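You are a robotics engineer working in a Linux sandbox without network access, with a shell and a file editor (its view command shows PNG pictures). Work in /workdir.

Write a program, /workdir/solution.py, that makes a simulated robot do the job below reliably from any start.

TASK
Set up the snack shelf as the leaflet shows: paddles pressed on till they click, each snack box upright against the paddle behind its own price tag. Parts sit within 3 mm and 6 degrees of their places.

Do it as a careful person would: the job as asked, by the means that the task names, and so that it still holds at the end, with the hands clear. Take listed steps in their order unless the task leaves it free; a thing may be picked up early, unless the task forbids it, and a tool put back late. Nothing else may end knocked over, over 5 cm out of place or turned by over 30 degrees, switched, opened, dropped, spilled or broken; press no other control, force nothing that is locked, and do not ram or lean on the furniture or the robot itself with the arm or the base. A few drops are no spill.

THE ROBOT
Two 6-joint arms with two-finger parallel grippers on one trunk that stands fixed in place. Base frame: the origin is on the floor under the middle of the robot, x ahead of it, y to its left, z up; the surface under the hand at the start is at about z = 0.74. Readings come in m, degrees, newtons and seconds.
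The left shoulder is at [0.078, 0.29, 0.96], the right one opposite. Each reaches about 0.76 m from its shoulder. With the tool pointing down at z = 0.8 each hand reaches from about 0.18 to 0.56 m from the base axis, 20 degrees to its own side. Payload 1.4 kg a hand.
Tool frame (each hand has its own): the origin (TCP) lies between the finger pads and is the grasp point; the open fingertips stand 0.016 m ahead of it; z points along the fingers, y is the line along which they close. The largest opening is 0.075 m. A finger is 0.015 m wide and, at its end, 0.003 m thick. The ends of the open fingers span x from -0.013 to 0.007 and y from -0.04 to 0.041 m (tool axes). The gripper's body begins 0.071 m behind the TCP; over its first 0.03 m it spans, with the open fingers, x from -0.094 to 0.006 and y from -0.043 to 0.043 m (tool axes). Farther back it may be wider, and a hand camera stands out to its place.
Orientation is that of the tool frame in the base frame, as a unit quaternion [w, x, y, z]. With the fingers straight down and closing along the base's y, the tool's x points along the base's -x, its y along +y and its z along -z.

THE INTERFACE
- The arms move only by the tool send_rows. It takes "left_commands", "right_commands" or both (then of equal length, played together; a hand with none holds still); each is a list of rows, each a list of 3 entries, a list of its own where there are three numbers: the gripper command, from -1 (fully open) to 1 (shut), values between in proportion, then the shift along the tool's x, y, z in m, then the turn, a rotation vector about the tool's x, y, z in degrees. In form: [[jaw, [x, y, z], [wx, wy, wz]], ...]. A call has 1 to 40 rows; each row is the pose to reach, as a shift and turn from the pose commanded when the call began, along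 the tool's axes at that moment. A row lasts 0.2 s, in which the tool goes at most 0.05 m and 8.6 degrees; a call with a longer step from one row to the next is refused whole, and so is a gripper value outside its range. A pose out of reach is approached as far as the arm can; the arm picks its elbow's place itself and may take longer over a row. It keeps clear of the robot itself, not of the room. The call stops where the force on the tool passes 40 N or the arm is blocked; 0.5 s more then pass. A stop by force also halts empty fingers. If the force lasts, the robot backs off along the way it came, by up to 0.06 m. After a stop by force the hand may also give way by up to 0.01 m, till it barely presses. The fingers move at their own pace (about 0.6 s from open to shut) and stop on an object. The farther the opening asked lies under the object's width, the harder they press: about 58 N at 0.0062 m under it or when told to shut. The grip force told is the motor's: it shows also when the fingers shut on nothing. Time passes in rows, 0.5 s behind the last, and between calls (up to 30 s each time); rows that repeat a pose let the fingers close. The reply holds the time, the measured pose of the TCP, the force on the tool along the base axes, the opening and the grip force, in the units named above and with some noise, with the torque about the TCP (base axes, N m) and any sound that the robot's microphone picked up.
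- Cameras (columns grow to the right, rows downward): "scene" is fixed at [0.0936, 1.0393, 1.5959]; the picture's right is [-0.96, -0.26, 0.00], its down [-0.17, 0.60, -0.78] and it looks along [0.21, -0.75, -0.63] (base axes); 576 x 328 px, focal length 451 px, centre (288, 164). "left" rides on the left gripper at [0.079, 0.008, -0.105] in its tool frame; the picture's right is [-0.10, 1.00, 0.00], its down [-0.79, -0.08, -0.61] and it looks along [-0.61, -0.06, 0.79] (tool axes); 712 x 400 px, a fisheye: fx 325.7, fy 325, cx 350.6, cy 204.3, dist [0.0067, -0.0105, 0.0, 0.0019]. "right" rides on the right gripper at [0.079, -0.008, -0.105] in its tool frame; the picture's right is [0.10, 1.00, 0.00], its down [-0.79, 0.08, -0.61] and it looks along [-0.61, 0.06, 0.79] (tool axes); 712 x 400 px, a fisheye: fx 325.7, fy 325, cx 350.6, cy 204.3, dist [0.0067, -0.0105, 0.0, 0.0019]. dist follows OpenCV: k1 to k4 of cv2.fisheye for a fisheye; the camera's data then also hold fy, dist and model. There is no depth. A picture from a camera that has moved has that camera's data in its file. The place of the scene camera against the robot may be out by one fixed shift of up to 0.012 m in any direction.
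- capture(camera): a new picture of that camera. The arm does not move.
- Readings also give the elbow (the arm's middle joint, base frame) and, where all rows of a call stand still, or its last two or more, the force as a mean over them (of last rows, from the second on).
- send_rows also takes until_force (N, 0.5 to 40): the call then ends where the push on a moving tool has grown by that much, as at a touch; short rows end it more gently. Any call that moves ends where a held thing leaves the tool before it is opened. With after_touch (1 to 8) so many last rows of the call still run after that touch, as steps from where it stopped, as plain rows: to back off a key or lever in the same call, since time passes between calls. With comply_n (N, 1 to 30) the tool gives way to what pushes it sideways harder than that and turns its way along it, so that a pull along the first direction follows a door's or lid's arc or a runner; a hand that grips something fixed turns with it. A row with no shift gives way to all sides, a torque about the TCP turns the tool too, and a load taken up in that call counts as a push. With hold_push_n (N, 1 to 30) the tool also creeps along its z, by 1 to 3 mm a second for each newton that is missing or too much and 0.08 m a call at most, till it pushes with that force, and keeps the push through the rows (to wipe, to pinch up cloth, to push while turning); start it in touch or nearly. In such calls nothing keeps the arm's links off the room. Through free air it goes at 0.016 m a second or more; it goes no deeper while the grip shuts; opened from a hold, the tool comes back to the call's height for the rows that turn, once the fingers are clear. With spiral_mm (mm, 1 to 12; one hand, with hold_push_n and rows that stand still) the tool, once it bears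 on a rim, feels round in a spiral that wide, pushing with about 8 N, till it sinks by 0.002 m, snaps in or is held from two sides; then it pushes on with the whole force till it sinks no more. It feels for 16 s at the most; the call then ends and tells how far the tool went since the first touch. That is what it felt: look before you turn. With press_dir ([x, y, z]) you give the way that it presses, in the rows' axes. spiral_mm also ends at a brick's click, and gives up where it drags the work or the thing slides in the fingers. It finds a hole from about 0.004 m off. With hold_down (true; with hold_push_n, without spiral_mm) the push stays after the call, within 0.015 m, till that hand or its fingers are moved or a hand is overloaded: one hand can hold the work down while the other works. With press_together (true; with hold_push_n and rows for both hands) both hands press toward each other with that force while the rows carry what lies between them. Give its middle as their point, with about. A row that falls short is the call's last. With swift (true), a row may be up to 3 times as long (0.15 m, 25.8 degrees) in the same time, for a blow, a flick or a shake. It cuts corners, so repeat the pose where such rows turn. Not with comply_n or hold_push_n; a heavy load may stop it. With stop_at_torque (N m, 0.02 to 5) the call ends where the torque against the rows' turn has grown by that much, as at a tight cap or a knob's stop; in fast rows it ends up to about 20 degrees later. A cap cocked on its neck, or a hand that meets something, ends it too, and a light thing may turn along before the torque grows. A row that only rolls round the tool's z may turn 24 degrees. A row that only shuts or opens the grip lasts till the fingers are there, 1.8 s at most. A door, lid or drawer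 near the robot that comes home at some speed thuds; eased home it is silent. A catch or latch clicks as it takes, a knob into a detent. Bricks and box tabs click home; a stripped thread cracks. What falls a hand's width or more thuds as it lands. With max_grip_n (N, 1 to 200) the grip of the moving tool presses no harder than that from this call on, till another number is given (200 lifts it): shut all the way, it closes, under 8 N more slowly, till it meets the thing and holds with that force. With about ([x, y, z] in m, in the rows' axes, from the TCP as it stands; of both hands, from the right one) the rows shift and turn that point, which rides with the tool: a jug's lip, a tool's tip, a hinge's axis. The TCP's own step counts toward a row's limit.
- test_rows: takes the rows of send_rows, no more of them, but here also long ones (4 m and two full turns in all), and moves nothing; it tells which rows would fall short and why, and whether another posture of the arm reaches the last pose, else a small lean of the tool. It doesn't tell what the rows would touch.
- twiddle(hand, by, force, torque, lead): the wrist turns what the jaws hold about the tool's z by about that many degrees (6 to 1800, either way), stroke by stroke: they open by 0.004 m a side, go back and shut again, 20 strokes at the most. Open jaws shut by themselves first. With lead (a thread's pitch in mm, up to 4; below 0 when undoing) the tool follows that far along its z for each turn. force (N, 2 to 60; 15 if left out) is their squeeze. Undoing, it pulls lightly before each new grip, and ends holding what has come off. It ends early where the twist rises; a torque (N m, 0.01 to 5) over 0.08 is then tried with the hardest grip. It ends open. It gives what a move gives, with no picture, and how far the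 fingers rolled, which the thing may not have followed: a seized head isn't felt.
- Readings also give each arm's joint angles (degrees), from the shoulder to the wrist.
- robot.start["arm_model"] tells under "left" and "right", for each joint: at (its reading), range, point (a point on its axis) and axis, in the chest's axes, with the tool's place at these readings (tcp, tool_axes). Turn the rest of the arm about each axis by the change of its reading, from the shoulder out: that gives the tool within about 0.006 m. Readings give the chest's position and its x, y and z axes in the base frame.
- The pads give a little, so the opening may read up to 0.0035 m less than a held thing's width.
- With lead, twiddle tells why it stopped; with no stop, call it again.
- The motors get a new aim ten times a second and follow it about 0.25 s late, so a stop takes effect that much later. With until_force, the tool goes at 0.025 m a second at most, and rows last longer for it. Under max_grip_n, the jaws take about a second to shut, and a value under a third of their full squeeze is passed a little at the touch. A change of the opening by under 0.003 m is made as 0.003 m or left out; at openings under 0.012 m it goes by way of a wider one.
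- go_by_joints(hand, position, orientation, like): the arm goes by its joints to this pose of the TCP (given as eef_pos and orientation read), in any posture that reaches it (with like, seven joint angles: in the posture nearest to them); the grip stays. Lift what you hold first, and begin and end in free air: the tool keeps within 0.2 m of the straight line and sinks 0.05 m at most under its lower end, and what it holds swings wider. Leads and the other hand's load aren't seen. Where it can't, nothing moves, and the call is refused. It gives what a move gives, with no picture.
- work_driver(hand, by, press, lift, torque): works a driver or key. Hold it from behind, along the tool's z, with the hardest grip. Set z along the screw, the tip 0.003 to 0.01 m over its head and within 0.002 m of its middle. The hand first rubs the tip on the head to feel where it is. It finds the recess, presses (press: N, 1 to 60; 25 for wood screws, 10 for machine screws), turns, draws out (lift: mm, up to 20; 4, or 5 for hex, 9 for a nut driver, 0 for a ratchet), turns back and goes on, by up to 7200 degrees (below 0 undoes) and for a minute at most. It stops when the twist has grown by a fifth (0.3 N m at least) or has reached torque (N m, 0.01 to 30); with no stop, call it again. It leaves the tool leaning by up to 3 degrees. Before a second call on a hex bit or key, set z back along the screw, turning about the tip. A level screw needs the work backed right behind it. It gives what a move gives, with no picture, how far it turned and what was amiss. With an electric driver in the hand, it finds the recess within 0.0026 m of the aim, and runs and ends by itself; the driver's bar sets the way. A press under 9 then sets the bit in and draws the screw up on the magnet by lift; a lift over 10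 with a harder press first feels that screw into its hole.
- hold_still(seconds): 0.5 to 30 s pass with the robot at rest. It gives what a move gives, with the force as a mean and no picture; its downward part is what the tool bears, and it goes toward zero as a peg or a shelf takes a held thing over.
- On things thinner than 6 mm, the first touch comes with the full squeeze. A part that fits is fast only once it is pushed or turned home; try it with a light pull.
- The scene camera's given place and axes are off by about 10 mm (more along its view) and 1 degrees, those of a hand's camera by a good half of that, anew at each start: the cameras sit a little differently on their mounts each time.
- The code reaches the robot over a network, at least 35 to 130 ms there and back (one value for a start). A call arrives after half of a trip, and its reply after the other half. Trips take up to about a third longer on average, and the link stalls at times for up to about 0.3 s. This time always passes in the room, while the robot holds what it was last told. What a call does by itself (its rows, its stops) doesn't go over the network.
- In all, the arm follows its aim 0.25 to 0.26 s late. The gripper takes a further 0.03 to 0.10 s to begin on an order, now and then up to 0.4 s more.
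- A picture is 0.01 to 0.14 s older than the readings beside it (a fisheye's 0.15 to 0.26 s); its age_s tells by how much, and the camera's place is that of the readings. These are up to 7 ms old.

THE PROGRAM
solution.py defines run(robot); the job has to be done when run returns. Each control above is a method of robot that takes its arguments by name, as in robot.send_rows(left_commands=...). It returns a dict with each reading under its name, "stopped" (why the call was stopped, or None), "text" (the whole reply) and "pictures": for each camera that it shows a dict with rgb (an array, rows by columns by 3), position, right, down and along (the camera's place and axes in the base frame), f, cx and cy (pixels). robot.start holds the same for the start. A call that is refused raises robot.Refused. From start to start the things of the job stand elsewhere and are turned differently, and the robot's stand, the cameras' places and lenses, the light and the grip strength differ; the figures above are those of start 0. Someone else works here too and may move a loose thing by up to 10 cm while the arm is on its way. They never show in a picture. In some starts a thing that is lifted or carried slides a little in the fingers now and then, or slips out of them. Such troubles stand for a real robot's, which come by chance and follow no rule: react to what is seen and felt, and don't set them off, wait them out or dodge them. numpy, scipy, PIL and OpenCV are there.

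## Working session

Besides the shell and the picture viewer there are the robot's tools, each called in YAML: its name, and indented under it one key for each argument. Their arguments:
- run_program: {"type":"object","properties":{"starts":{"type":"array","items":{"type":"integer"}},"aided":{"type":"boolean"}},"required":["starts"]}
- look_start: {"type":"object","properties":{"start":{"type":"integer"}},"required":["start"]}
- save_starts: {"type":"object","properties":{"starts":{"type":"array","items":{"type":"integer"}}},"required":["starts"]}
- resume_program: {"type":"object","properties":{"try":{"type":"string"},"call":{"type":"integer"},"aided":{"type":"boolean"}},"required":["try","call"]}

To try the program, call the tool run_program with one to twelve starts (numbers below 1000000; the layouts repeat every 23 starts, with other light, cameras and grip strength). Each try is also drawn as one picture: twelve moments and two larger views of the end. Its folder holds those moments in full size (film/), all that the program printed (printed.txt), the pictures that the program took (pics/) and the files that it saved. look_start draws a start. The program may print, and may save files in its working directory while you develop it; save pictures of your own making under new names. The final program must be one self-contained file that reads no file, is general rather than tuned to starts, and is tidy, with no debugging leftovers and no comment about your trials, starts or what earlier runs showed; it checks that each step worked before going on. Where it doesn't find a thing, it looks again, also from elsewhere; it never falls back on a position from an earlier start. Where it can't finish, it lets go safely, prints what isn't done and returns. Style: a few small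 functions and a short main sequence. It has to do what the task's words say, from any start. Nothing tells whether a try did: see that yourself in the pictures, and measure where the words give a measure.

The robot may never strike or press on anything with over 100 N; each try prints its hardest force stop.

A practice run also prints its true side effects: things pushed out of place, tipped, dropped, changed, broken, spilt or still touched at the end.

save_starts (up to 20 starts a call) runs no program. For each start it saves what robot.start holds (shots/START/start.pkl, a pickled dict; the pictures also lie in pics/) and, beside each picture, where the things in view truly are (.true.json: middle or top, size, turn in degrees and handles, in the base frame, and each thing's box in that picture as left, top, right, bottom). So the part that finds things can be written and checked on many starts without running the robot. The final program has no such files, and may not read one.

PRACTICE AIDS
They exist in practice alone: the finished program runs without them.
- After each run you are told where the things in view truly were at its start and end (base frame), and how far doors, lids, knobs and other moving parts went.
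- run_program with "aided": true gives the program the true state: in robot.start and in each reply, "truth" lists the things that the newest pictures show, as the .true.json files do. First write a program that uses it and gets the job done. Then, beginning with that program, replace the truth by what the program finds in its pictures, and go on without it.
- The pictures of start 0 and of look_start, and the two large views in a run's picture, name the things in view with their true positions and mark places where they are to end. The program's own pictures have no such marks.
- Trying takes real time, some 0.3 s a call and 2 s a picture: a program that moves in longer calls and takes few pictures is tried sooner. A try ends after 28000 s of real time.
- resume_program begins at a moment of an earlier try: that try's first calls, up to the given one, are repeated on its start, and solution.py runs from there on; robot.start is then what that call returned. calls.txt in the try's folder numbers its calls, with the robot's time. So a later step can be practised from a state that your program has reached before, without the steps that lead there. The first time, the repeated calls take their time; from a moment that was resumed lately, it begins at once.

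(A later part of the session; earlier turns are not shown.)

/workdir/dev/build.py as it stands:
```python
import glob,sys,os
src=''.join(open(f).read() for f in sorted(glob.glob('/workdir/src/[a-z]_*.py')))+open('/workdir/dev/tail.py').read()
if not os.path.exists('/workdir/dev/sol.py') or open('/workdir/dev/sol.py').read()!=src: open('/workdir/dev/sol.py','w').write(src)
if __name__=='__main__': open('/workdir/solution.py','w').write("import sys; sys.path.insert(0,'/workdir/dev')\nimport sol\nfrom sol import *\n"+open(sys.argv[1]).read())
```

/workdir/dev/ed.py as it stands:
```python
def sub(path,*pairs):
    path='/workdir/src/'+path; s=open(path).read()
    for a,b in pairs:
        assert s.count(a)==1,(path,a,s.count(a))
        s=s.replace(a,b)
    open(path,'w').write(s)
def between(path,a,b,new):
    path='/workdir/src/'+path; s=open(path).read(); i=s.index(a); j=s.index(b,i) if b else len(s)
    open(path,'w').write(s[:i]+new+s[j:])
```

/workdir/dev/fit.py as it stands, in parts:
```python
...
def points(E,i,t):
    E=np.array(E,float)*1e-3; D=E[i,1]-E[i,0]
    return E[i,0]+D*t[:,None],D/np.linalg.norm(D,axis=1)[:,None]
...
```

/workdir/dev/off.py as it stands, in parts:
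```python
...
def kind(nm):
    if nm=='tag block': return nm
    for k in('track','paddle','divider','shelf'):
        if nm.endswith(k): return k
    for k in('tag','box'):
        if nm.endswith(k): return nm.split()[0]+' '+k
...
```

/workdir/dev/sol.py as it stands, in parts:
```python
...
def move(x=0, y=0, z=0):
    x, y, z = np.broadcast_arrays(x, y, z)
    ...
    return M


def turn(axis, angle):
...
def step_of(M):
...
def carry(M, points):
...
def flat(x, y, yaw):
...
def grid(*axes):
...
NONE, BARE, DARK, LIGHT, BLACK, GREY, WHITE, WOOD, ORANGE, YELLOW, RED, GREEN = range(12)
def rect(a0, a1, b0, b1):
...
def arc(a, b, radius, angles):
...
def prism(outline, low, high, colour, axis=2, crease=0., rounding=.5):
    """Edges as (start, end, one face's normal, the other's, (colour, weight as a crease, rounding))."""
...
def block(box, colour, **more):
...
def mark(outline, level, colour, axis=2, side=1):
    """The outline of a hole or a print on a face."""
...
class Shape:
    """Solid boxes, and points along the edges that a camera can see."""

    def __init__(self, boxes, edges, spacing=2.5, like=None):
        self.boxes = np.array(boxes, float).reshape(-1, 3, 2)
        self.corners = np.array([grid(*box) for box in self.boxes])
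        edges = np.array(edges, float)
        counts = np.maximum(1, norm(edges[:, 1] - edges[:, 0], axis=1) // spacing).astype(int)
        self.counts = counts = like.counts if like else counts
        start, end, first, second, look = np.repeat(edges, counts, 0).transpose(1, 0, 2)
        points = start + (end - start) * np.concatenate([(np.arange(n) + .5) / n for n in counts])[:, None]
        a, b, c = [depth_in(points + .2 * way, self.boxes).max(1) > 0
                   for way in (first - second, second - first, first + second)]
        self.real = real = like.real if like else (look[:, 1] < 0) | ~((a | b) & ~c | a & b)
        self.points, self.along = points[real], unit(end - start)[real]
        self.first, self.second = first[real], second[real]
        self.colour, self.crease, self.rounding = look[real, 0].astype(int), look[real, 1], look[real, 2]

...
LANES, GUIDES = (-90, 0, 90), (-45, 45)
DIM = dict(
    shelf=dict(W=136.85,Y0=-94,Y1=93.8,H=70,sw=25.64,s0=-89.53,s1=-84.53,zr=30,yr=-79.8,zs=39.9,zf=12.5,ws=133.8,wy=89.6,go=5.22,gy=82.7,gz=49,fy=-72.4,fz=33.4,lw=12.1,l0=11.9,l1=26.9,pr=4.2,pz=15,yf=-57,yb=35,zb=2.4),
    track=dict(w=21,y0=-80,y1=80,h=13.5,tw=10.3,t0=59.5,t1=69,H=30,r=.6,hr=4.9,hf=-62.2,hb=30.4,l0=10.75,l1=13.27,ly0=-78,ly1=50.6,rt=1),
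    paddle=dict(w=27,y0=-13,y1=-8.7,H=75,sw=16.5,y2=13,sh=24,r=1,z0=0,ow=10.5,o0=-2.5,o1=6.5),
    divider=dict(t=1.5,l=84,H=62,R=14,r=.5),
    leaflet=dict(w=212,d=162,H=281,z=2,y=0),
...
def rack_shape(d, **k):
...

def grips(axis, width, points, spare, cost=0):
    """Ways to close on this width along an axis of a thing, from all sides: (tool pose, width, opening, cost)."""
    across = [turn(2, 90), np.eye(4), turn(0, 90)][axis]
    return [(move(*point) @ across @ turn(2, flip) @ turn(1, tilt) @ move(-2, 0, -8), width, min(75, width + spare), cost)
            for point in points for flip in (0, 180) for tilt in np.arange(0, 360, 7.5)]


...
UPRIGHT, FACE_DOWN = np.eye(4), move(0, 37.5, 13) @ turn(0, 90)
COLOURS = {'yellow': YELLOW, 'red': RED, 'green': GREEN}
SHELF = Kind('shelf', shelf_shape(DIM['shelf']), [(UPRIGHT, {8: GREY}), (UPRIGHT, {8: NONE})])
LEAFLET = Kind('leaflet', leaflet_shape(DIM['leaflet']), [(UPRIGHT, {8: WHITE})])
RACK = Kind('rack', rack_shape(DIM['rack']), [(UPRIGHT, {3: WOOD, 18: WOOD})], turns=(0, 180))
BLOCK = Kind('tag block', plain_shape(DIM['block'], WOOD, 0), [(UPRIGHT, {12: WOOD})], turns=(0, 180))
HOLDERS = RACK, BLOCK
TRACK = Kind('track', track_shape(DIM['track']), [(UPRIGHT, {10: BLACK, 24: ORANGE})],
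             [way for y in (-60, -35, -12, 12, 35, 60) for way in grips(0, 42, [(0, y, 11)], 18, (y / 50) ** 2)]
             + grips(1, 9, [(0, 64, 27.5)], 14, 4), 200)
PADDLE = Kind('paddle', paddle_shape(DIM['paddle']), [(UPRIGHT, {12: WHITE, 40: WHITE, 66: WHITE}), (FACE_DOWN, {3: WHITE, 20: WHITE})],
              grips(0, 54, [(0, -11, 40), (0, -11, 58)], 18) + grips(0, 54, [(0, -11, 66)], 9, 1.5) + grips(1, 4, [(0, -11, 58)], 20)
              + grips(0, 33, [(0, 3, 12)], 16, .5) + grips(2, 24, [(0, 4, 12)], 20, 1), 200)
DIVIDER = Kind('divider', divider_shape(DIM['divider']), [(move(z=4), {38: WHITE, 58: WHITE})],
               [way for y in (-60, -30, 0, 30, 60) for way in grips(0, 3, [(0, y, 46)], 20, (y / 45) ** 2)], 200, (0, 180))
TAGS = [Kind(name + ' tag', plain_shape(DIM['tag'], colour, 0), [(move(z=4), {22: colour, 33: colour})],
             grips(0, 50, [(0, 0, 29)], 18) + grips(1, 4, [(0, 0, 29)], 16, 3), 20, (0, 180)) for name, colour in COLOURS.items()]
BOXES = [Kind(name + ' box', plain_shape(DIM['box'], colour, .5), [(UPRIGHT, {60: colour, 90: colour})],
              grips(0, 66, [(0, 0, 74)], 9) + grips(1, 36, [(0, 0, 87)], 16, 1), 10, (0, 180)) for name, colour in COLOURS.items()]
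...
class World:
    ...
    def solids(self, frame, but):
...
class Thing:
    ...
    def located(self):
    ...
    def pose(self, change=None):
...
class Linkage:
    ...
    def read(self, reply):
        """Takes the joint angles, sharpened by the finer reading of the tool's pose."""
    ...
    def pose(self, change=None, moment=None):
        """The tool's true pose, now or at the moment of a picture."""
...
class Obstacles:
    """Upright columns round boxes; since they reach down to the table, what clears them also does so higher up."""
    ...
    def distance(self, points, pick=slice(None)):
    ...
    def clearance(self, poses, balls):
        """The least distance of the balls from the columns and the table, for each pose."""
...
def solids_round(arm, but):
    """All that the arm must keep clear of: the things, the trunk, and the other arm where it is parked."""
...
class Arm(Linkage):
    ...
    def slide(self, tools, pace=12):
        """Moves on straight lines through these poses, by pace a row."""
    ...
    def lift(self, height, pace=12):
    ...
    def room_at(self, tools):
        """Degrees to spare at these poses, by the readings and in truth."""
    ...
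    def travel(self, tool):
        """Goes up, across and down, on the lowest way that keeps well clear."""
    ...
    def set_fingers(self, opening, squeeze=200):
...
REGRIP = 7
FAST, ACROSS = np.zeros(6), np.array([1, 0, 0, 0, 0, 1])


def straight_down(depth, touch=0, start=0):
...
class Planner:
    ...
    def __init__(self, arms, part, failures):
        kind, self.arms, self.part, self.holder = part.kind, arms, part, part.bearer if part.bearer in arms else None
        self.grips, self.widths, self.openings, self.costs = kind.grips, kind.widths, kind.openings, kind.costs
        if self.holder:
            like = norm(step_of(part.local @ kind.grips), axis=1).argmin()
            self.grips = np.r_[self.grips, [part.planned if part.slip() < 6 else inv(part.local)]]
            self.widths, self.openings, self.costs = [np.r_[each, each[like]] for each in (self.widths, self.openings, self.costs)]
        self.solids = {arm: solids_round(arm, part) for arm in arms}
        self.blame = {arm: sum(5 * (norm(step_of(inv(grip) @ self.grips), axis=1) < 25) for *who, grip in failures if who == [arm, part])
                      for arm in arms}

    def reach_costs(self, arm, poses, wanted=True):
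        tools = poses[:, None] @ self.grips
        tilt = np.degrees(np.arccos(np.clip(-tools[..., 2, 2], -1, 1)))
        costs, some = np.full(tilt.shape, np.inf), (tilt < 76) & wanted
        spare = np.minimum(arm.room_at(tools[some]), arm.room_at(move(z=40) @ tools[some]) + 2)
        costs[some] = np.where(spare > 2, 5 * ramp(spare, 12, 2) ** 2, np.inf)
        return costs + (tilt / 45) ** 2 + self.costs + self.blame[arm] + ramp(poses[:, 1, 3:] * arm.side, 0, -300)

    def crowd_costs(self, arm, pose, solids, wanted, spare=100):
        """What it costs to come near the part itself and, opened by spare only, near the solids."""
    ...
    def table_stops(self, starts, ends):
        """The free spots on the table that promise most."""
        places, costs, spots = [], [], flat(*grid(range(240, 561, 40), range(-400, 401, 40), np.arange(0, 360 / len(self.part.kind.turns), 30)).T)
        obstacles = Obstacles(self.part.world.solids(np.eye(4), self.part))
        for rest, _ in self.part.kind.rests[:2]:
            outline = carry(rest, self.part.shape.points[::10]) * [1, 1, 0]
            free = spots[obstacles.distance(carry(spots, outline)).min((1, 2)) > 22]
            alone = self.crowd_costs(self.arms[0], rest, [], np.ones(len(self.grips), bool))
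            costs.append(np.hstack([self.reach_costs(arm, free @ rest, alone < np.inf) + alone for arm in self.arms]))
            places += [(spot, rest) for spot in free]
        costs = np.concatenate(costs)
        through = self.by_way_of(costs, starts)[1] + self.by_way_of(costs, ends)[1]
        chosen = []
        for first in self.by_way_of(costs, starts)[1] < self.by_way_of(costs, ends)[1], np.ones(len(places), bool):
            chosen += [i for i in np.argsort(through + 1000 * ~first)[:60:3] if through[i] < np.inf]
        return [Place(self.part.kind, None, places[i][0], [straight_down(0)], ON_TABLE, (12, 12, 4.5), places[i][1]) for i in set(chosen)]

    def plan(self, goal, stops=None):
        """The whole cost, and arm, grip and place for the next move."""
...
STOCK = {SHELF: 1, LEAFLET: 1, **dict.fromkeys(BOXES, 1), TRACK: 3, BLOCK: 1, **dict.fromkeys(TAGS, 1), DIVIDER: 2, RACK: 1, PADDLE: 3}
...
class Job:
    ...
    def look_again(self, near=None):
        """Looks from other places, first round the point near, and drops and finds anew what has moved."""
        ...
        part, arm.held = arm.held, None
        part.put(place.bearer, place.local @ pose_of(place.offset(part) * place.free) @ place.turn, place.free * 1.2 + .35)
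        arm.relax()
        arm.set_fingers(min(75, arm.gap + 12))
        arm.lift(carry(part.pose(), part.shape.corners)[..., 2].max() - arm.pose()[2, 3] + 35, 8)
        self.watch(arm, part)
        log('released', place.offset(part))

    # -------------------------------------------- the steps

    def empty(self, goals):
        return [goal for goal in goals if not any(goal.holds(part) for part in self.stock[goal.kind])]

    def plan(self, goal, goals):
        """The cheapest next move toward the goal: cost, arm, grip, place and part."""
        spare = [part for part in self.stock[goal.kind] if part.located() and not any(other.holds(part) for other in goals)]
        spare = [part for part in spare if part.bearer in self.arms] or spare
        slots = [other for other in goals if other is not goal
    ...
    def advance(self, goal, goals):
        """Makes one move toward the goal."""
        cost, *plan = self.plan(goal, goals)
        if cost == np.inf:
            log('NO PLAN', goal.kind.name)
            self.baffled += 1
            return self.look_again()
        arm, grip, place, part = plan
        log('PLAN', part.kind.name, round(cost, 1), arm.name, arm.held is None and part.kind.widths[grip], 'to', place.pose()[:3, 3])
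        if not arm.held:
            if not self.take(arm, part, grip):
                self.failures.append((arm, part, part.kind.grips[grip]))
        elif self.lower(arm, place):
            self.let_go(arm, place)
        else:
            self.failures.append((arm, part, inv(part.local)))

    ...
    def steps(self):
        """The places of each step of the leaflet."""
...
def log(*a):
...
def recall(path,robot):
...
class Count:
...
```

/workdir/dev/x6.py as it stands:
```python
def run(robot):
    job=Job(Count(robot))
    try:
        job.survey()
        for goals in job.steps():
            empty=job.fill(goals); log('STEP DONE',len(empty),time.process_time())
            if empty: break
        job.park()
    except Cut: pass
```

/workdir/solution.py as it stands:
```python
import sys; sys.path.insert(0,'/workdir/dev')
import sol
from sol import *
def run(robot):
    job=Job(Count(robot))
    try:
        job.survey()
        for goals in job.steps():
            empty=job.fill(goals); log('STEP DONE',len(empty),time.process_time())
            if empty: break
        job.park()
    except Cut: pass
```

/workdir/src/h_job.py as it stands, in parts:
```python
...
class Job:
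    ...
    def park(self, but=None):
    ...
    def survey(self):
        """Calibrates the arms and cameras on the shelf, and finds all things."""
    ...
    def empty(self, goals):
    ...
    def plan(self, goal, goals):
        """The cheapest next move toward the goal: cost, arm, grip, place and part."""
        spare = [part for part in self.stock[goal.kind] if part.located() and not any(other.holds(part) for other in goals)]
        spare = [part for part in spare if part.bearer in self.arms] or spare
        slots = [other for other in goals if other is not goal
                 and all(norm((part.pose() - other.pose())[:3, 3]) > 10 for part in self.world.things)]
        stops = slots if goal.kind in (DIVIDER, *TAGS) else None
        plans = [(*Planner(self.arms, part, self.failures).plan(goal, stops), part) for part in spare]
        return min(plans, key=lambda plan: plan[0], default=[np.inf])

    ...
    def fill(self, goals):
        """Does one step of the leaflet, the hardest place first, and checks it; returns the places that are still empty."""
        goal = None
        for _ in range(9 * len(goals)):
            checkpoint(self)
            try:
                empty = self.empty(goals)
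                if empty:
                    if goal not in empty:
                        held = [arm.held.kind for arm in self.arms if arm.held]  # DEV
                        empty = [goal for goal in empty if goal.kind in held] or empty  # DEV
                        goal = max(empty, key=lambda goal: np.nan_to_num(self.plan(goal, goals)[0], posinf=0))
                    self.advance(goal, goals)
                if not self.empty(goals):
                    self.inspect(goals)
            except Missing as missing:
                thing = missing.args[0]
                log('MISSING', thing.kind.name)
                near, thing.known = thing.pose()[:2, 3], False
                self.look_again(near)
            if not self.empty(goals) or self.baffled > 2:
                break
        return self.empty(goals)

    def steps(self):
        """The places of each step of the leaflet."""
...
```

```bash
cd /workdir && cp src/b_shape.py /tmp/b_old.py && cp dev/sol.py /tmp/sol_old.py && cat > /tmp/e.py <<'E'
from ed import *
s=open('/workdir/src/b_shape.py').read()
a=s.index("DIM = dict("); b=s.index("def grips(")
s=s[:a]+'''

def shelf_shape():
    boxes = [(-136.85, 136.85, *rest) for rest in [(-94, 93.8, 2.4, 12.5), (-94, -79.8, 2.4, 30), (89.6, 93.8, 2.4, 70)]]
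    boxes += [(-136.85, -133.8, -79.8, 89.6, 2.4, 39.9), (133.8, 136.85, -79.8, 89.6, 2.4, 39.9)]
    edges = [edge for box in boxes for edge in block(box, NONE)]
    for x, rest in itertools.product(GUIDES, [(82.7, 89.6, 12.5, 49), (-79.8, -72.4, 12.5, 33.4)]):
        boxes.append((x - 5.22, x + 5.22, *rest))
        edges += [edge for edge in block(boxes[-1], DARK, rounding=0) if edge[0][0] == edge[1][0]]
    for x in LANES:
        edges += mark(rect(x - 25.64, x + 25.64, -89.53, -84.53), 30, DARK)  # the tag's slot
        edges += mark(rect(x - 12.1, x + 12.1, 11.9, 26.9), -94, LIGHT, 1, -1)  # the lane's label
        for y in -57, 35:  # the pins
            edges += prism(arc(x, y, 4.2, range(0, 360, 45)), 12.5, 15, NONE, rounding=0)
    return Shape(boxes, edges)


def track_shape():
    body, tongue = (-21, 21, -80, 80, 0, 13.5), (-10.3, 10.3, 59.5, 69, 12.5, 30)
    edges = block(body, DARK, rounding=.6) + block(tongue, ORANGE, rounding=1)
    for y in -62.2, 30.4:  # the holes
        edges += mark(arc(0, y, 4.9, range(0, 360, 36)), 13.5, DARK)
    for x in 10.75, -13.27:  # the stripes
        edges += mark(rect(x, x + 2.52, -78, 50.6), 13.5, LIGHT)
    return Shape([body, tongue], edges)


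def paddle_shape():
    plate, socket = (-27, 27, -13, -8.7, 0, 75), (-16.5, 16.5, -9.7, 13, 0, 24)
    return Shape([plate, socket], block(plate, WHITE, rounding=1) + block(socket, WHITE, crease=.5, rounding=1))


def divider_shape():
    outline = [(-84, 0), (84, 0)] + arc(70, 48, 14, (0, 30, 60, 90)) + arc(-70, 48, 14, (90, 120, 150, 180))
    return Shape([(-1.5, 1.5, -84, 84, 0, 54), (-1.5, 1.5, -76, 76, 0, 62)], prism(outline, -1.5, 1.5, WHITE, 0))


def leaflet_shape(half=212, depth=162, height=281):
    lean = move(z=2) @ turn(0, np.degrees(np.arctan2(height, depth)))
    edges = [(*carry(lean, np.array([a, b])), lean[:3, :3] @ out, lean[:3, :3] @ face, look)
             for a, b, out, face, look in mark(rect(-half, half, 0, np.hypot(depth, height)), 0, WHITE)]
    return Shape([(-half, half, depth * t, depth + 10, 0, height * t) for t in np.linspace(.04, 1, 9)], edges, 6)


def plain_shape(colour, *boxes, **more):
    return Shape(boxes, [edge for box in boxes for edge in block(box, colour, **more)])


'''+s[b:]
for x,y in [("shelf_shape(DIM['shelf'])","shelf_shape()"),("leaflet_shape(DIM['leaflet'])","leaflet_shape()"),("track_shape(DIM['track'])","track_shape()"),
 ("paddle_shape(DIM['paddle'])","paddle_shape()"),("divider_shape(DIM['divider'])","divider_shape()"),
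 ("rack_shape(DIM['rack']), [(UPRIGHT, {3","plain_shape(WOOD, (-35, 35, -60, 60, 0, 4), (-35, 35, -60, -42, 0, 20), (-35, 35, 42, 60, 0, 20), rounding=1),\n            [(UPRIGHT, {3"),
 ("plain_shape(DIM['block'], WOOD, 0)","plain_shape(WOOD, (-34, 34, -48, 48, 0, 14), rounding=1)"),
 ("plain_shape(DIM['tag'], colour, 0)","plain_shape(colour, (-25, 25, -2, 2, 0, 34))"),
 ("plain_shape(DIM['box'], colour, .5)","plain_shape(colour, (-33, 33, -18, 18, 0, 95), crease=.5, rounding=.7)"),
 ("spacing=2.5, like=None):","spacing=2.5):"),("        self.counts = counts = like.counts if like else counts\n",""),
 ("self.real = real = like.real if like else (","real = (")]:
    assert s.count(x)==1,x; s=s.replace(x,y)
open('/workdir/src/b_shape.py','w').write(s)

sub('g_plan',
("FAST, ACROSS = np.zeros(6), np.array([1, 0, 0, 0, 0, 1])\n","FAST, ACROSS = np.zeros(6), np.array([1, 0, 0, 0, 0, 1])\nSPOTS = flat(*grid(range(240, 561, 40), range(-400, 401, 40), range(0, 360, 30)).T)\n"),
("""        costs, some = np.full(tilt.shape, np.inf), (tilt < 76) & wanted
""","""        costs, some = np.full(tilt.shape, np.inf), (tilt < self.tilts) & wanted
"""),
("""        self.grips, self.widths, self.openings, self.costs = kind.grips, kind.widths, kind.openings, kind.costs
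""","""        self.grips, self.widths, self.openings, self.costs = kind.grips, kind.widths, kind.openings, kind.costs
        self.tilts = [76] * len(kind.grips) + [110] * bool(self.holder)
"""),
("""        places, costs, spots = [], [], flat(*grid(range(240, 561, 40), range(-400, 401, 40), np.arange(0, 360 / len(self.part.kind.turns), 30)).T)
        obstacles = Obstacles(self.part.world.solids(np.eye(4), self.part))
        for rest, _ in self.part.kind.rests[:2]:
            outline = carry(rest, self.part.shape.points[::10]) * [1, 1, 0]
            free = spots[obstacles.distance(carry(spots, outline)).min((1, 2)) > 22]
            alone = self.crowd_costs(self.arms[0], rest, [], np.ones(len(self.grips), bool))
            costs.append(np.hstack([self.reach_costs(arm, free @ rest, alone < np.inf) + alone for arm in self.arms]))
            places += [(spot, rest) for spot in free]
""","""        places, costs, obstacles = [], [], Obstacles(self.part.world.solids(np.eye(4), self.part))
        for rest, _ in self.part.kind.rests[:2]:
            outline = carry(rest, self.part.shape.points[::10]) * [1, 1, 0]
            alone = self.crowd_costs(self.arms[0], rest, [], np.ones(len(self.grips), bool))
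            for spots in [SPOTS[k::12] for k in range(12 // len(self.part.kind.turns))]:
                free = spots[obstacles.distance(carry(spots, outline)).min((1, 2)) > 22]
                costs.append(np.hstack([self.reach_costs(arm, free @ rest, alone < np.inf) + alone for arm in self.arms]))
                places += [(spot, rest) for spot in free]
"""))
sub('h_job',
("""    # -------------------------------------------- the steps
""","""    def empty_hands(self):
        \"\"\"Lays what a hand still holds on a free spot of the table, just as it hangs.\"\"\"
        for arm in [arm for arm in self.arms if arm.held]:
            part, tool, balls = arm.held, arm.pose(), arm.balls()
            tools = SPOTS @ move(*-tool[:2, 3], 1 - (carry(tool, balls[:, :3])[:, 2] - balls[:, 3]).min()) @ tool
            tools = tools[np.argsort(-arm.room_at(tools))[:400:4]]
            tool = tools[Obstacles(solids_round(arm, part)).clearance(move(z=40) @ tools, balls).round().argmax()]
            part.known = False
            with contextlib.suppress(Missing):
                arm.travel(move(z=40) @ tool)
                arm.slide([tool], 6)
            arm.held = None
            arm.set_fingers(min(75, arm.gap + 20))
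            arm.lift(110, 8)

    # -------------------------------------------- the steps
"""),
("""            self.baffled += 1
            return self.look_again()
""","""            self.baffled += 1
            self.empty_hands()
            return self.look_again()
"""))
E
dev/py /tmp/e.py && dev/py build.py x6.py && cat > /tmp/t.py <<'E'
from off import *
import importlib.util as u
s=u.spec_from_file_location('old','/tmp/sol_old.py'); o=u.module_from_spec(s); s.loader.exec_module(o)
for k,k2 in zip(STOCK,o.STOCK):
    a,b=k.shape,k2.shape
    print(k.name,len(a.points),len(b.points),abs(np.sort(a.points,0)-np.sort(b.points,0)).max() if len(a.points)==len(b.points) else '',abs(a.boxes-b.boxes).max())
job,=recall('/workdir/runs/031_start9/c0454.pkl',None)
g=job.steps()[4]
for x in g[2:]:
    p=job.plan(x,g); print(p[0],step_of(p[3].pose()) if p[0]<np.inf else 0)
E
dev/py /tmp/t.py
```

```text
90.224
473.46 291.6352 {'smooth': (dtype('float32'), (400, 712, 3)), 'colours': (dtype('uint8'), (400, 712, 12)), 'sharp': (dtype('float32'), (400, 712, 2)), ('edges', 3): (dtype('float16'), (400, 712, 2)), ('edges', np.int64(8)): (dtype('float16'), (400, 712, 2)), ('edges', np.int64(4)): (dtype('float16'), (400, 712, 2)), ('edges', np.int64(2)): (dtype('float16'), (400, 712, 2)), ('edges', np.int64(1)): (dtype('float16'), (400, 712, 2))}
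756.952
756.952Traceback (most recent call last):
  File "/tmp/e.py", line 64, in <module>
    sub('g_plan',
    ~~~^^^^^^^^^^
    ("FAST, ACROSS = np.zeros(6), np.array([1, 0, 0, 0, 0, 1])\n","FAST, ACROSS = np.zeros(6), np.array([1, 0, 0, 0, 0, 1])\nSPOTS = flat(*grid(range(240, 561, 40), range(-400, 401, 40), range(0, 360, 30)).T)\n"),
    ^^^^^^^^^^^^^^^^^^^^^^^^^^^^^^^^^^^^^^^^^^^^^^^^^^^^^^^^^^^^^^^^^^^^^^^^^^^^^^^^^^^^^^^^^^^^^^^^^^^^^^^^^^^^^^^^^^^^^^^^^^^^^^^^^^^^^^^^^^^^^^^^^^^^^^^^^^^^^^^^^^^^^^^^^^^^^^^^^^^^^^^^^^^^^^^^^^^^^^^^^^^^^^^^^
    ...<22 lines>...
                    places += [(spot, rest) for spot in free]
                    ^^^^^^^^^^^^^^^^^^^^^^^^^^^^^^^^^^^^^^^^^
    """))
    ^^^^^
  File "/workdir/dev/ed.py", line 2, in sub
    path='/workdir/src/'+path; s=open(path).read()
                                 ~~~~^^^^^^
FileNotFoundError: [Errno 2] No such file or directory: '/workdir/src/g_plan'
```

```bash
cd /workdir && cp /tmp/b_old.py src/b_shape.py && sed -i "s/sub('g_plan',/sub('g_plan.py',/; s/sub('h_job',/sub('h_job.py',/" /tmp/e.py && dev/py /tmp/e.py && dev/py build.py x6.py; cat > /tmp/t.py <<'E'
from off import *
import importlib.util as u
s=u.spec_from_file_location('old','/tmp/sol_old.py'); o=u.module_from_spec(s); s.loader.exec_module(o)
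for k,k2 in zip(STOCK,o.STOCK):
    a,b=k.shape,k2.shape
    print(k.name,len(a.points),len(b.points),abs(np.sort(a.points,0)-np.sort(b.points,0)).max() if len(a.points)==len(b.points) else '',abs(a.boxes-b.boxes).max())
job,=recall('/workdir/runs/031_start9/c0454.pkl',None)
g=job.steps()[4]
for x in g[2:]:
    p=job.plan(x,g); print(p[0],step_of(p[3].pose()) if p[0]<np.inf else 0)
import resource; print(resource.getrusage(0).ru_maxrss/1e3)
E
dev/py /tmp/t.py
```

```text
shelf 2188 2188 0.0 0.0
leaflet 248 248 0.0 0.0
yellow box 312 312 0.0 0.0
red box 312 312 0.0 0.0
green box 312 312 0.0 0.0
track 618 618 0.0 0.0
tag block 280 280 0.0 0.0
yellow tag 136 136 0.0 0.0
red tag 136 136 0.0 0.0
green tag 136 136 0.0 0.0
divider 336 336 0.0 0.0
rack 504 504 0.0 0.0
paddle 275 275 0.0 0.0
28.568373238888544 [280.   0.   0.  -0.  -0. -90.]
111.18
```

```bash
cd /workdir && cat > src/i_run.py <<'E'


def run(robot):
    job = Job(robot)
    steps = job.steps()
    try:
        job.survey()
        for goals in steps:
            if job.fill(goals):
                break
    except robot.Refused as refusal:
        print('The robot refused a call:', refusal)
    job.empty_hands()
    job.park()
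    undone = [goal.kind.name for goals in steps for goal in job.empty(goals)]
    print('Not in place: ' + ', '.join(undone) if undone else 'The shelf is set up.')
E
cat > /tmp/e.py <<'E'
from ed import *
sub('h_job.py',
("""        spare = [part for part in spare if part.bearer in self.arms] or spare
""","""        spare = ([part for part in spare if part.bearer in self.arms] or spare) * goal.bearer.located()
"""),
("""        return self.empty(goals)

    def steps""","""        log('STEP DONE', len(self.empty(goals)), time.process_time())
        return self.empty(goals)

    def steps"""))
E
dev/py /tmp/e.py; cat > dev/x6.py <<'E'
def run(robot):
    try: sol.run(Count(robot))
    except Cut: print('CUT')
E
ls x6.py 2>/dev/null; cat dev/py; dev/py build.py x6.py; cat solution.py; python3 -c "import solution" ; cat dev/x7.py; python3 tab.py | cut -c1-200 | head -30
```

```text
#!/bin/bash
cd /workdir/dev; OMP_NUM_THREADS=1 PYTHONPATH=/workdir/dev:$PYTHONPATH python3 "$@"
import sys; sys.path.insert(0,'/workdir/dev')
import sol
from sol import *
def run(robot):
    try: sol.run(Count(robot))
    except Cut: print('CUT')
def run(robot):
    import glob
    job,=recall(PATH,Count(robot)); Dev.limit=Dev.calls+MORE; Dev.secs=900
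    try:
        for goals in job.steps()[FIRST:LAST]:
            empty=job.fill(goals); log('STEP DONE',len(empty),time.process_time())
        job.park()
    except Cut: pass
 0 S463,4@-90 T387,244@104 T246,70@154 T606,259@48 D496,-168@-85 D500,-212@-85 P675,-221@33t90z753 P589,-316@-72 P409,-291@-98 K279,-228@-106 y336,411@-74 r465,372@-108 g404,-392@-63  z0=0.74 
 1 S520,57@-89 T312,310@159 T540,285@-105 T597,404@-104 D485,-143@-76 D495,-186@-76 P670,-322@-59 P467,-309@-102 P533,-304@-85 K366,-275@-74 y447,505@-98 r554,520@153 g331,-382@-155  z0=0.74 
 2 S495,-3@-90 T346,206@84 T578,316@-2 T255,366@-172 D372,-193@-75 D383,-236@-75 P700,-305@-104 P609,-283@-74 P447,-422@-110t90z753 K405,-315@-90 y450,317@-81 r421,416@-55 g270,-388@-68  z0=0.74 
 3 S529,-57@-94 T331,62@-131 T641,200@-27 T521,210@3 D492,-234@-91 D491,-278@-91 P669,-333@-83 P535,-344@-97 P543,-454@-84 K345,-354@-53 y439,408@-69 r449,304@-106 g460,-436@-115  z0=0.74 
 4 S490,-90@-87 T483,136@-67 T642,-99@175 T297,214@176 D517,-278@-88 D518,-322@-88 P743,-378@-61 P537,-385@-66 P504,-499@-64 K399,-417@-82 y490,246@88 r631,208@-122 g389,-511@9  z0=0.74 
 5 S418,-92@-172 T234,196@137 T643,325@13 T603,149@139 D492,-236@-88 D493,-280@-88 P655,-312@-103 P536,-398@-67 P449,-448@-88 K325,-340@-95 y459,265@131 r469,424@82 g352,-427@-89  z0=0.74 
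 6 S518,-10@-86 T335,-59@164 T289,193@-55 T508,220@-127 D488,-236@-118 D467,-275@-118 P699,-398@-57 P602,-318@-77 P590,-494@-117 K440,-374@-81 y363,383@-79 r498,348@-178 g429,-472@-111  z0=0.74 
 7 S461,107@-96 T347,353@112 T581,358@82 T565,481@101 D508,-87@-77 D518,-130@-77 P676,-269@137t90z753 P589,-224@-73 P543,-360@143t90z753 K474,-224@-84 y357,539@-82 r527,568@-5 g341,-278@-123  z0=0.74 
 8 S471,-111@-95 T278,-102@174 T502,119@75 T435,218@-74 D520,-299@-84 D525,-343@-84 P660,-442@-68t90z753 P551,-420@-59 P494,-446@-88 K351,-371@-80 y428,352@-118 r517,341@-107 g452,-527@-159  z0=0.74 
 9 S493,-131@5 T318,46@-88 T581,242@-172 T311,209@7 D457,-279@-101 D448,-322@-101 P637,-305@37t90z753 P541,-402@1t90z753 P529,-505@-109 K448,-406@-95 y448,293@-80 r507,328@-90 g428,-542@-60  z0=0.74 
10 S425,123@-92 T399,372@120 T289,624@67 T219,344@176 D497,-52@-86 D501,-96@-86 P685,-188@177t90z753 P552,-214@-100 P449,-309@-130 K378,-201@-105 y341,498@-93 r424,481@173 g363,-323@-67  z0=0.74 
11 S462,-104@173 T584,65@86 T356,178@13 T724,248@111 D597,-252@-91 D597,-296@-91 P641,-453@-111 P561,-420@-62 P420,-528@-92 K336,-378@-79 y435,306@22 r507,328@-90 g483,-397@-78  z0=0.74 
12 S508,-134@14 T573,89@-85 T557,186@-106 T459,418@76 D458,-298@-87 D461,-342@-87 P637,-388@14t90z753 P483,-430@-105 P522,-505@-77 y412,276@-83 r483,299@8 g421,-524@41  z0=0.74 {'divider rack'}
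13 S494,-62@-84 T521,173@86 T332,21@170 T653,278@-175 D457,-256@-93 D455,-300@-93 P600,-322@-88 P596,-392@-92 P564,-473@-53 K455,-365@-90 y341,393@-54 r396,273@-97 g479,-493@-78  z0=0.74 
14 S493,94@-89 T424,316@118 T619,362@-29 T377,445@-80 D444,-89@-96 D439,-133@-96 P620,-172@-91 P566,-227@-72 P653,-287@-105 K445,-227@-90 y378,560@-56 r476,593@-23 g353,-320@-119  z0=0.74 
15 S524,43@-86 T545,244@-75 T327,144@12 T304,361@-79 D483,-150@-81 D490,-194@-81 P785,-196@-61 P660,-251@99t90z753 P628,-338@-62 K455,-265@-90 y405,491@-113 r614,432@-71 g371,-356@-42  z0=0.74 
16 S550,13@-74 T305,147@-15 T471,246@-76 T476,352@-94 D408,-190@-98 D402,-234@-98 P623,-348@-124 P553,-273@-111 P573,-434@-118 K449,-325@-93 y353,336@-96 r608,384@-91 g447,-465@56  z0=0.74 
17 S539,-48@-92 T519,142@85 T487,216@-90 T273,178@29 D451,-231@-82 D457,-274@-82 P640,-438@-130t90z753 P617,-347@-93 P454,-493@-89 K416,-361@-87 y527,292@-118 r643,389@94 g311,-430@60  z0=0.74 
18 S524,143@-71 T288,158@-171 T419,378@-121 T559,510@-11 D593,-58@-99 D587,-102@-99 P633,-207@88t90z753 P517,-196@-107 P549,-333@-94t90z753 K342,-141@-89 y313,492@-4 r467,519@-109 g385,-338@147  z0=0.
19 S441,-41@-92 T587,-98@7 T264,-66@-157 T352,171@64 D350,-223@-96 D346,-267@-96 P613,-414@45t90z753 P566,-305@-126 P509,-456@-89 y465,281@-120 r549,306@-55 g394,-463@-80  z0=0.74 {'divider rack'}
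20 S477,54@-100 T409,243@-91 T420,307@-93 T274,499@-32 D378,-142@-95 D374,-186@-95 P630,-263@-70 P571,-196@-87 P528,-380@-161t90z753 K415,-270@-84 y418,390@-115 r472,505@-63 g314,-295@-115  z0=0.74 
21 S477,5@-92 T491,203@-105 T259,212@159 T435,324@-95 D385,-190@-93 D382,-233@-93 P629,-326@117t90z753 P454,-306@-95 P503,-433@-135t90z753 y392,464@162 r573,415@-57 g339,-434@-134  z0=0.74 {'divider r
22 S470,48@-89 T280,312@-2 T239,-18@-47 T295,540@-25 D519,-145@-86 D523,-189@-86 P594,-273@72t90z753 P498,-260@-108 P560,-379@-104 K402,-269@-95 y427,383@-78 r460,529@167 g420,-410@-66  z0=0.74 
23 S463,4@-90 T387,244@104 T246,70@154 T606,259@48 D496,-168@-85 D500,-212@-85 P675,-221@33t90z753 P589,-316@-72 P409,-291@-98 K278,-228@-106 y336,411@-74 r465,371@-108 g404,-392@-63  z0=0.74 
24 S520,57@-89 T312,310@159 T540,285@-105 T597,404@-104 D485,-143@-76 D495,-186@-76 P670,-322@-59 P467,-309@-102 P533,-304@-85 K366,-275@-74 y447,505@-98 r554,520@153 g331,-382@-155  z0=0.74 
```

run_program:
  starts: [28,35,38,41,25,32,34]
  aided: true

```text
start 28: the program ran to its end; ended at 1030 s after 525 calls; force stops 0; side effects: none; picture: runs/032_start28/film.png
truly, at the start (base frame, m): spare snack shelf middle [0.418, -0.092, 0.775], turned -172.0 degrees; lane divider middle [0.492, -0.236, 0.775], turned -88.0 degrees; lane divider middle [0.493, -0.28, 0.775], turned -88.0 degrees; pusher track middle [0.234, 0.196, 0.755], turned 137.0 degrees; yellow price tag middle [0.361, -0.344, 0.761], turned -95.0 degrees; yellow oat bites box middle [0.459, 0.265, 0.787], turned 131.0 degrees; pusher track middle [0.643, 0.325, 0.755], turned 13.0 degrees; red price tag middle [0.289, -0.337, 0.761], turned -95.0 degrees; red raisins box middle [0.469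, 0.424, 0.787], turned 82.0 degrees; pusher track middle [0.603, 0.149, 0.755], turned 139.0 degrees; green price tag middle [0.325, -0.34, 0.761], turned -95.0 degrees; green apple chips box middle [0.352, -0.427, 0.787], turned -89.0 degrees; pusher paddle middle [0.655, -0.312, 0.777], turned -103.0 degrees; pusher paddle middle [0.536, -0.398, 0.777], turned -67.0 degrees; pusher paddle middle [0.449, -0.448, 0.777], turned -88.0 degrees; tag block middle [0.325, -0.34, 0.747], turned -95.0 degrees
truly, at the end (base frame, m): spare snack shelf middle [0.418, -0.092, 0.775], turned -172.0 degrees; lane divider middle [0.464, -0.092, 0.783], turned 8.0 degrees; lane divider middle [0.375, -0.103, 0.783], turned 8.0 degrees; pusher track middle [0.508, -0.085, 0.767], turned -173.0 degrees; yellow price tag middle [0.495, 0.006, 0.775], turned 8.0 degrees; yellow oat bites box middle [0.511, -0.115, 0.813], turned 8.0 degrees; pusher track middle [0.33, -0.11, 0.767], turned -172.0 degrees; red price tag middle [0.406, -0.006, 0.775], turned 8.0 degrees; red raisins box middle [0.423, -0.127, 0.813], turned 8.0 degrees; pusher track middle [0.419, -0.098, 0.767], turned -173.0 degrees; green price tag middle [0.317, -0.018, 0.775], turned 8.0 degrees; green apple chips box middle [0.333, -0.14, 0.813], turned 8.0 degrees; pusher paddle middle [0.427, -0.158, 0.804], turned -172.0 degrees; pusher paddle middle [0.338, -0.17, 0.804], turned -172.0 degrees; pusher paddle middle [0.516, -0.146, 0.804], turned -171.0 degrees; tag block middle [0.33, -0.344, 0.747], turned -96.0 degrees
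The shelf is set up.

start 35: the program ran to its end; ended at 838 s after 459 calls; force stops 0; side effects: none; picture: runs/032_start35/film.png
truly, at the start (base frame, m): spare snack shelf middle [0.508, -0.134, 0.775], turned 14.0 degrees; lane divider middle [0.458, -0.298, 0.775], turned -87.0 degrees; lane divider middle [0.461, -0.342, 0.775], turned -87.0 degrees; pusher track middle [0.573, 0.089, 0.755], turned -85.0 degrees; yellow price tag middle [0.399, -0.411, 0.761], turned -84.0 degrees; yellow oat bites box middle [0.412, 0.276, 0.787], turned -83.0 degrees; pusher track middle [0.557, 0.186, 0.755], turned -106.0 degrees; red price tag middle [0.327, -0.419, 0.761], turned -84.0 degrees; red raisins box middle [0.483, 0.299, 0.787], turned 8.0 degrees; pusher track middle [0.459, 0.418, 0.755], turned 76.0 degrees; green price tag middle [0.363, -0.415, 0.761], turned -84.0 degrees; green apple chips box middle [0.421, -0.524, 0.787], turned 41.0 degrees; pusher paddle middle [0.637, -0.388, 0.753], turned 14.0 degrees; pusher paddle middle [0.483, -0.43, 0.777], turned -105.0 degrees; pusher paddle middle [0.522, -0.505, 0.777], turned -77.0 degrees; tag block middle [0.363, -0.415, 0.747], turned -84.0 degrees
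truly, at the end (base frame, m): spare snack shelf middle [0.508, -0.133, 0.775], turned 14.0 degrees; lane divider middle [0.458, -0.297, 0.775], turned -87.0 degrees; lane divider middle [0.463, -0.139, 0.783], turned -166.0 degrees; pusher track middle [0.419, -0.15, 0.767], turned 14.0 degrees; yellow price tag middle [0.399, -0.411, 0.761], turned -84.0 degrees; yellow oat bites box middle [0.412, 0.276, 0.787], turned -83.0 degrees; pusher track middle [0.507, -0.128, 0.767], turned 14.0 degrees; red price tag middle [0.327, -0.419, 0.761], turned -84.0 degrees; red raisins box middle [0.483, 0.299, 0.787], turned 8.0 degrees; pusher track middle [0.594, -0.106, 0.767], turned 15.0 degrees; green price tag middle [0.363, -0.415, 0.761], turned -84.0 degrees; green apple chips box middle [0.421, -0.524, 0.787], turned 41.0 degrees; pusher paddle middle [0.405, -0.091, 0.804], turned 14.0 degrees; pusher paddle middle [0.579, -0.047, 0.804], turned 14.0 degrees; pusher paddle middle [0.492, -0.069, 0.804], turned 14.0 degrees; tag block middle [0.363, -0.415, 0.747], turned -84.0 degrees
Not in place: divider, yellow tag, red tag, green tag, yellow box, red box, green box

start 38: the program ran to its end; ended at 913 s after 461 calls; force stops 0; side effects: none; picture: runs/032_start38/film.png
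truly, at the start (base frame, m): spare snack shelf middle [0.524, 0.043, 0.775], turned -86.0 degrees; lane divider middle [0.483, -0.15, 0.775], turned -81.0 degrees; lane divider middle [0.49, -0.194, 0.775], turned -81.0 degrees; pusher track middle [0.545, 0.244, 0.755], turned -75.0 degrees; yellow price tag middle [0.491, -0.265, 0.761], turned -90.0 degrees; yellow oat bites box middle [0.405, 0.491, 0.787], turned -113.0 degrees; pusher track middle [0.327, 0.144, 0.755], turned 12.0 degrees; red price tag middle [0.419, -0.265, 0.761], turned -90.0 degrees; red raisins box middle [0.614, 0.432, 0.787], turned -71.0 degrees; pusher track middle [0.304, 0.361, 0.755], turned -79.0 degrees; green price tag middle [0.455, -0.265, 0.761], turned -90.0 degrees; green apple chips box middle [0.371, -0.356, 0.787], turned -42.0 degrees; pusher paddle middle [0.785, -0.196, 0.777], turned -61.0 degrees; pusher paddle middle [0.66, -0.251, 0.753], turned 99.0 degrees; pusher paddle middle [0.628, -0.338, 0.777], turned -62.0 degrees; tag block middle [0.455, -0.265, 0.747], turned -90.0 degrees
truly, at the end (base frame, m): spare snack shelf middle [0.524, 0.043, 0.775], turned -86.0 degrees; lane divider middle [0.533, -0.001, 0.783], turned -86.0 degrees; lane divider middle [0.527, 0.089, 0.783], turned -86.0 degrees; pusher track middle [0.53, 0.043, 0.767], turned -87.0 degrees; yellow price tag middle [0.431, 0.127, 0.775], turned -86.0 degrees; yellow oat bites box middle [0.553, 0.136, 0.813], turned -87.0 degrees; pusher track middle [0.536, -0.046, 0.767], turned -87.0 degrees; red price tag middle [0.437, 0.037, 0.775], turned -86.0 degrees; red raisins box middle [0.559, 0.046, 0.813], turned -86.0 degrees; pusher track middle [0.524, 0.133, 0.767], turned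 -86.0 degrees; green price tag middle [0.443, -0.053, 0.775], turned -86.0 degrees; green apple chips box middle [0.566, -0.045, 0.813], turned -86.0 degrees; tag block middle [0.455, -0.264, 0.747], turned -91.0 degrees; divider rack middle [0.487, -0.174, 0.75], turned 8.0 degrees
The shelf is set up.

start 41: the program ran to its end; ended at 512 s after 288 calls; force stops 0; side effects: none; picture: runs/032_start41/film.png
truly, at the start (base frame, m): spare snack shelf middle [0.524, 0.143, 0.775], turned -71.0 degrees; lane divider middle [0.593, -0.058, 0.775], turned -99.0 degrees; lane divider middle [0.587, -0.102, 0.775], turned -99.0 degrees; pusher track middle [0.288, 0.158, 0.755], turned -171.0 degrees; yellow price tag middle [0.378, -0.141, 0.761], turned -89.0 degrees; yellow oat bites box middle [0.313, 0.492, 0.787], turned -4.0 degrees; pusher track middle [0.419, 0.378, 0.755], turned -121.0 degrees; red price tag middle [0.306, -0.142, 0.761], turned -89.0 degrees; red raisins box middle [0.467, 0.519, 0.787], turned -109.0 degrees; pusher track middle [0.559, 0.51, 0.755], turned -11.0 degrees; green price tag middle [0.342, -0.141, 0.761], turned -89.0 degrees; green apple chips box middle [0.385, -0.338, 0.787], turned 147.0 degrees; pusher paddle middle [0.633, -0.207, 0.753], turned 88.0 degrees; pusher paddle middle [0.517, -0.196, 0.777], turned -107.0 degrees; pusher paddle middle [0.549, -0.333, 0.753], turned -94.0 degrees; tag block middle [0.342, -0.141, 0.747], turned -89.0 degrees
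truly, at the end (base frame, m): spare snack shelf middle [0.524, 0.143, 0.775], turned -71.0 degrees; lane divider middle [0.593, -0.058, 0.775], turned -99.0 degrees; lane divider middle [0.587, -0.102, 0.775], turned -99.0 degrees; pusher track middle [0.557, 0.059, 0.767], turned -72.0 degrees; yellow price tag middle [0.378, -0.141, 0.761], turned -89.0 degrees; yellow oat bites box middle [0.313, 0.492, 0.787], turned -4.0 degrees; pusher track middle [0.528, 0.145, 0.767], turned -71.0 degrees; red price tag middle [0.306, -0.142, 0.761], turned -89.0 degrees; red raisins box middle [0.467, 0.519, 0.787], turned -109.0 degrees; pusher track middle [0.499, 0.23, 0.767], turned -71.0 degrees; green price tag middle [0.342, -0.141, 0.761], turned -89.0 degrees; green apple chips box middle [0.385, -0.338, 0.787], turned 147.0 degrees; pusher paddle middle [0.633, -0.207, 0.753], turned 88.0 degrees; pusher paddle middle [0.517, -0.196, 0.777], turned -107.0 degrees; pusher paddle middle [0.549, -0.333, 0.753], turned -94.0 degrees; tag block middle [0.342, -0.141, 0.747], turned -89.0 degrees
truly, parts that move: deposit bin drawer slides from 0 (shut) to 260 (open) mm: 0 at the start, 0 to 0 on the way, 0 at the end
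Not in place: paddle, paddle, paddle, divider, divider, yellow tag, red tag, green tag, yellow box, red box, green box

start 25: the program ran to its end; ended at 1744 s after 863 calls; force stops 0; side effects: none; picture: runs/032_start25/film.png
truly, at the start (base frame, m): spare snack shelf middle [0.495, -0.003, 0.775], turned -90.0 degrees; lane divider middle [0.372, -0.193, 0.775], turned -75.0 degrees; lane divider middle [0.383, -0.236, 0.775], turned -75.0 degrees; pusher track middle [0.346, 0.206, 0.755], turned 84.0 degrees; yellow price tag middle [0.441, -0.315, 0.761], turned -90.0 degrees; yellow oat bites box middle [0.449, 0.317, 0.787], turned -81.0 degrees; pusher track middle [0.578, 0.317, 0.755], turned -2.0 degrees; red price tag middle [0.369, -0.315, 0.761], turned -90.0 degrees; red raisins box middle [0.421, 0.416, 0.787], turned -55.0 degrees; pusher track middle [0.255, 0.366, 0.755], turned -172.0 degrees; green price tag middle [0.405, -0.315, 0.761], turned -90.0 degrees; green apple chips box middle [0.27, -0.388, 0.787], turned -68.0 degrees; pusher paddle middle [0.7, -0.305, 0.777], turned -104.0 degrees; pusher paddle middle [0.61, -0.283, 0.777], turned -74.0 degrees; pusher paddle middle [0.447, -0.422, 0.753], turned -110.0 degrees; tag block middle [0.405, -0.315, 0.747], turned -90.0 degrees
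truly, at the end (base frame, m): spare snack shelf middle [0.495, -0.003, 0.775], turned -90.0 degrees; lane divider middle [0.5, 0.042, 0.783], turned -89.0 degrees; lane divider middle [0.501, -0.048, 0.783], turned -90.0 degrees; pusher track middle [0.5, 0.087, 0.767], turned -90.0 degrees; yellow price tag middle [0.407, 0.086, 0.775], turned -90.0 degrees; yellow oat bites box middle [0.53, 0.086, 0.813], turned -90.0 degrees; pusher track middle [0.501, -0.093, 0.767], turned -90.0 degrees; red price tag middle [0.407, -0.004, 0.775], turned -90.0 degrees; red raisins box middle [0.53, -0.002, 0.813], turned -89.0 degrees; pusher track middle [0.5, -0.003, 0.767], turned -90.0 degrees; green price tag middle [0.408, -0.094, 0.775], turned -90.0 degrees; green apple chips box middle [0.531, -0.093, 0.813], turned -89.0 degrees; tag block middle [0.405, -0.315, 0.747], turned -90.0 degrees; divider rack middle [0.377, -0.214, 0.75], turned 14.0 degrees
The shelf is set up.

start 32: the program ran to its end; ended at 1304 s after 655 calls; force stops 0; side effects: none; picture: runs/032_start32/film.png
truly, at the start (base frame, m): spare snack shelf middle [0.493, -0.131, 0.775], turned 5.0 degrees; lane divider middle [0.457, -0.279, 0.775], turned -101.0 degrees; lane divider middle [0.448, -0.322, 0.775], turned -101.0 degrees; pusher track middle [0.318, 0.046, 0.755], turned -88.0 degrees; yellow price tag middle [0.484, -0.409, 0.761], turned -95.0 degrees; yellow oat bites box middle [0.448, 0.293, 0.787], turned -80.0 degrees; pusher track middle [0.581, 0.242, 0.755], turned -172.0 degrees; red price tag middle [0.412, -0.403, 0.761], turned -95.0 degrees; red raisins box middle [0.507, 0.328, 0.787], turned -90.0 degrees; pusher track middle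 [0.311, 0.209, 0.755], turned 7.0 degrees; green price tag middle [0.448, -0.406, 0.761], turned -95.0 degrees; green apple chips box middle [0.428, -0.542, 0.787], turned -60.0 degrees; pusher paddle middle [0.637, -0.305, 0.753], turned 37.0 degrees; pusher paddle middle [0.541, -0.402, 0.753], turned 1.0 degrees; pusher paddle middle [0.529, -0.505, 0.777], turned -109.0 degrees; tag block middle [0.448, -0.406, 0.747], turned -95.0 degrees
truly, at the end (base frame, m): spare snack shelf middle [0.493, -0.131, 0.775], turned 5.0 degrees; lane divider middle [0.537, -0.123, 0.783], turned 5.0 degrees; lane divider middle [0.447, -0.13, 0.783], turned -175.0 degrees; pusher track middle [0.582, -0.118, 0.767], turned 5.0 degrees; yellow price tag middle [0.41, -0.226, 0.775], turned -175.0 degrees; yellow oat bites box middle [0.448, 0.293, 0.787], turned -80.0 degrees; pusher track middle [0.403, -0.134, 0.767], turned 5.0 degrees; red price tag middle [0.5, -0.219, 0.775], turned -175.0 degrees; red raisins box middle [0.507, 0.328, 0.787], turned -90.0 degrees; pusher track middle [0.492, -0.126, 0.767], turned 5.0 degrees; green price tag middle [0.589, -0.211, 0.775], turned 5.0 degrees; green apple chips box middle [0.576, -0.089, 0.813], turned -175.0 degrees; pusher paddle middle [0.397, -0.073, 0.804], turned 5.0 degrees; pusher paddle middle [0.486, -0.065, 0.804], turned 5.0 degrees; pusher paddle middle [0.576, -0.057, 0.804], turned 5.0 degrees; tag block middle [0.444, -0.405, 0.747], turned -95.0 degrees
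Not in place: yellow box, red box, green box

start 34: the program ran to its end; ended at 1379 s after 725 calls; force stops 1, the hardest at 40 N; side effects: none; picture: runs/032_start34/film.png
truly, at the start (base frame, m): spare snack shelf middle [0.462, -0.104, 0.775], turned 173.0 degrees; lane divider middle [0.597, -0.252, 0.775], turned -91.0 degrees; lane divider middle [0.597, -0.296, 0.775], turned -91.0 degrees; pusher track middle [0.584, 0.065, 0.755], turned 86.0 degrees; yellow price tag middle [0.371, -0.371, 0.761], turned -79.0 degrees; yellow oat bites box middle [0.435, 0.306, 0.787], turned 22.0 degrees; pusher track middle [0.356, 0.178, 0.755], turned 13.0 degrees; red price tag middle [0.3, -0.385, 0.761], turned -79.0 degrees; red raisins box middle [0.507, 0.328, 0.787], turned -90.0 degrees; pusher track middle [0.724, 0.248, 0.755], turned 111.0 degrees; green price tag middle [0.336, -0.378, 0.761], turned -79.0 degrees; green apple chips box middle [0.483, -0.397, 0.787], turned -78.0 degrees; pusher paddle middle [0.641, -0.453, 0.777], turned -111.0 degrees; pusher paddle middle [0.561, -0.42, 0.777], turned -62.0 degrees; pusher paddle middle [0.42, -0.528, 0.777], turned -92.0 degrees; tag block middle [0.336, -0.378, 0.747], turned -79.0 degrees
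truly, at the end (base frame, m): spare snack shelf middle [0.462, -0.104, 0.775], turned 173.0 degrees; lane divider middle [0.597, -0.252, 0.775], turned -91.0 degrees; lane divider middle [0.597, -0.296, 0.775], turned -91.0 degrees; pusher track middle [0.462, -0.109, 0.767], turned 173.0 degrees; yellow price tag middle [0.371, -0.371, 0.761], turned -79.0 degrees; yellow oat bites box middle [0.435, 0.306, 0.787], turned 22.0 degrees; pusher track middle [0.551, -0.12, 0.767], turned 173.0 degrees; red price tag middle [0.3, -0.385, 0.761], turned -79.0 degrees; red raisins box middle [0.507, 0.328, 0.787], turned -90.0 degrees; pusher track middle [0.372, -0.099, 0.767], turned 173.0 degrees; green price tag middle [0.336, -0.378, 0.761], turned -79.0 degrees; green apple chips box middle [0.483, -0.397, 0.787], turned -78.0 degrees; pusher paddle middle [0.543, -0.18, 0.804], turned 175.0 degrees; pusher paddle middle [0.365, -0.16, 0.804], turned 174.0 degrees; pusher paddle middle [0.454, -0.17, 0.804], turned 174.0 degrees; tag block middle [0.336, -0.378, 0.747], turned -79.0 degrees
Not in place: paddle, divider, divider, yellow tag, red tag, green tag, yellow box, red box, green box
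```

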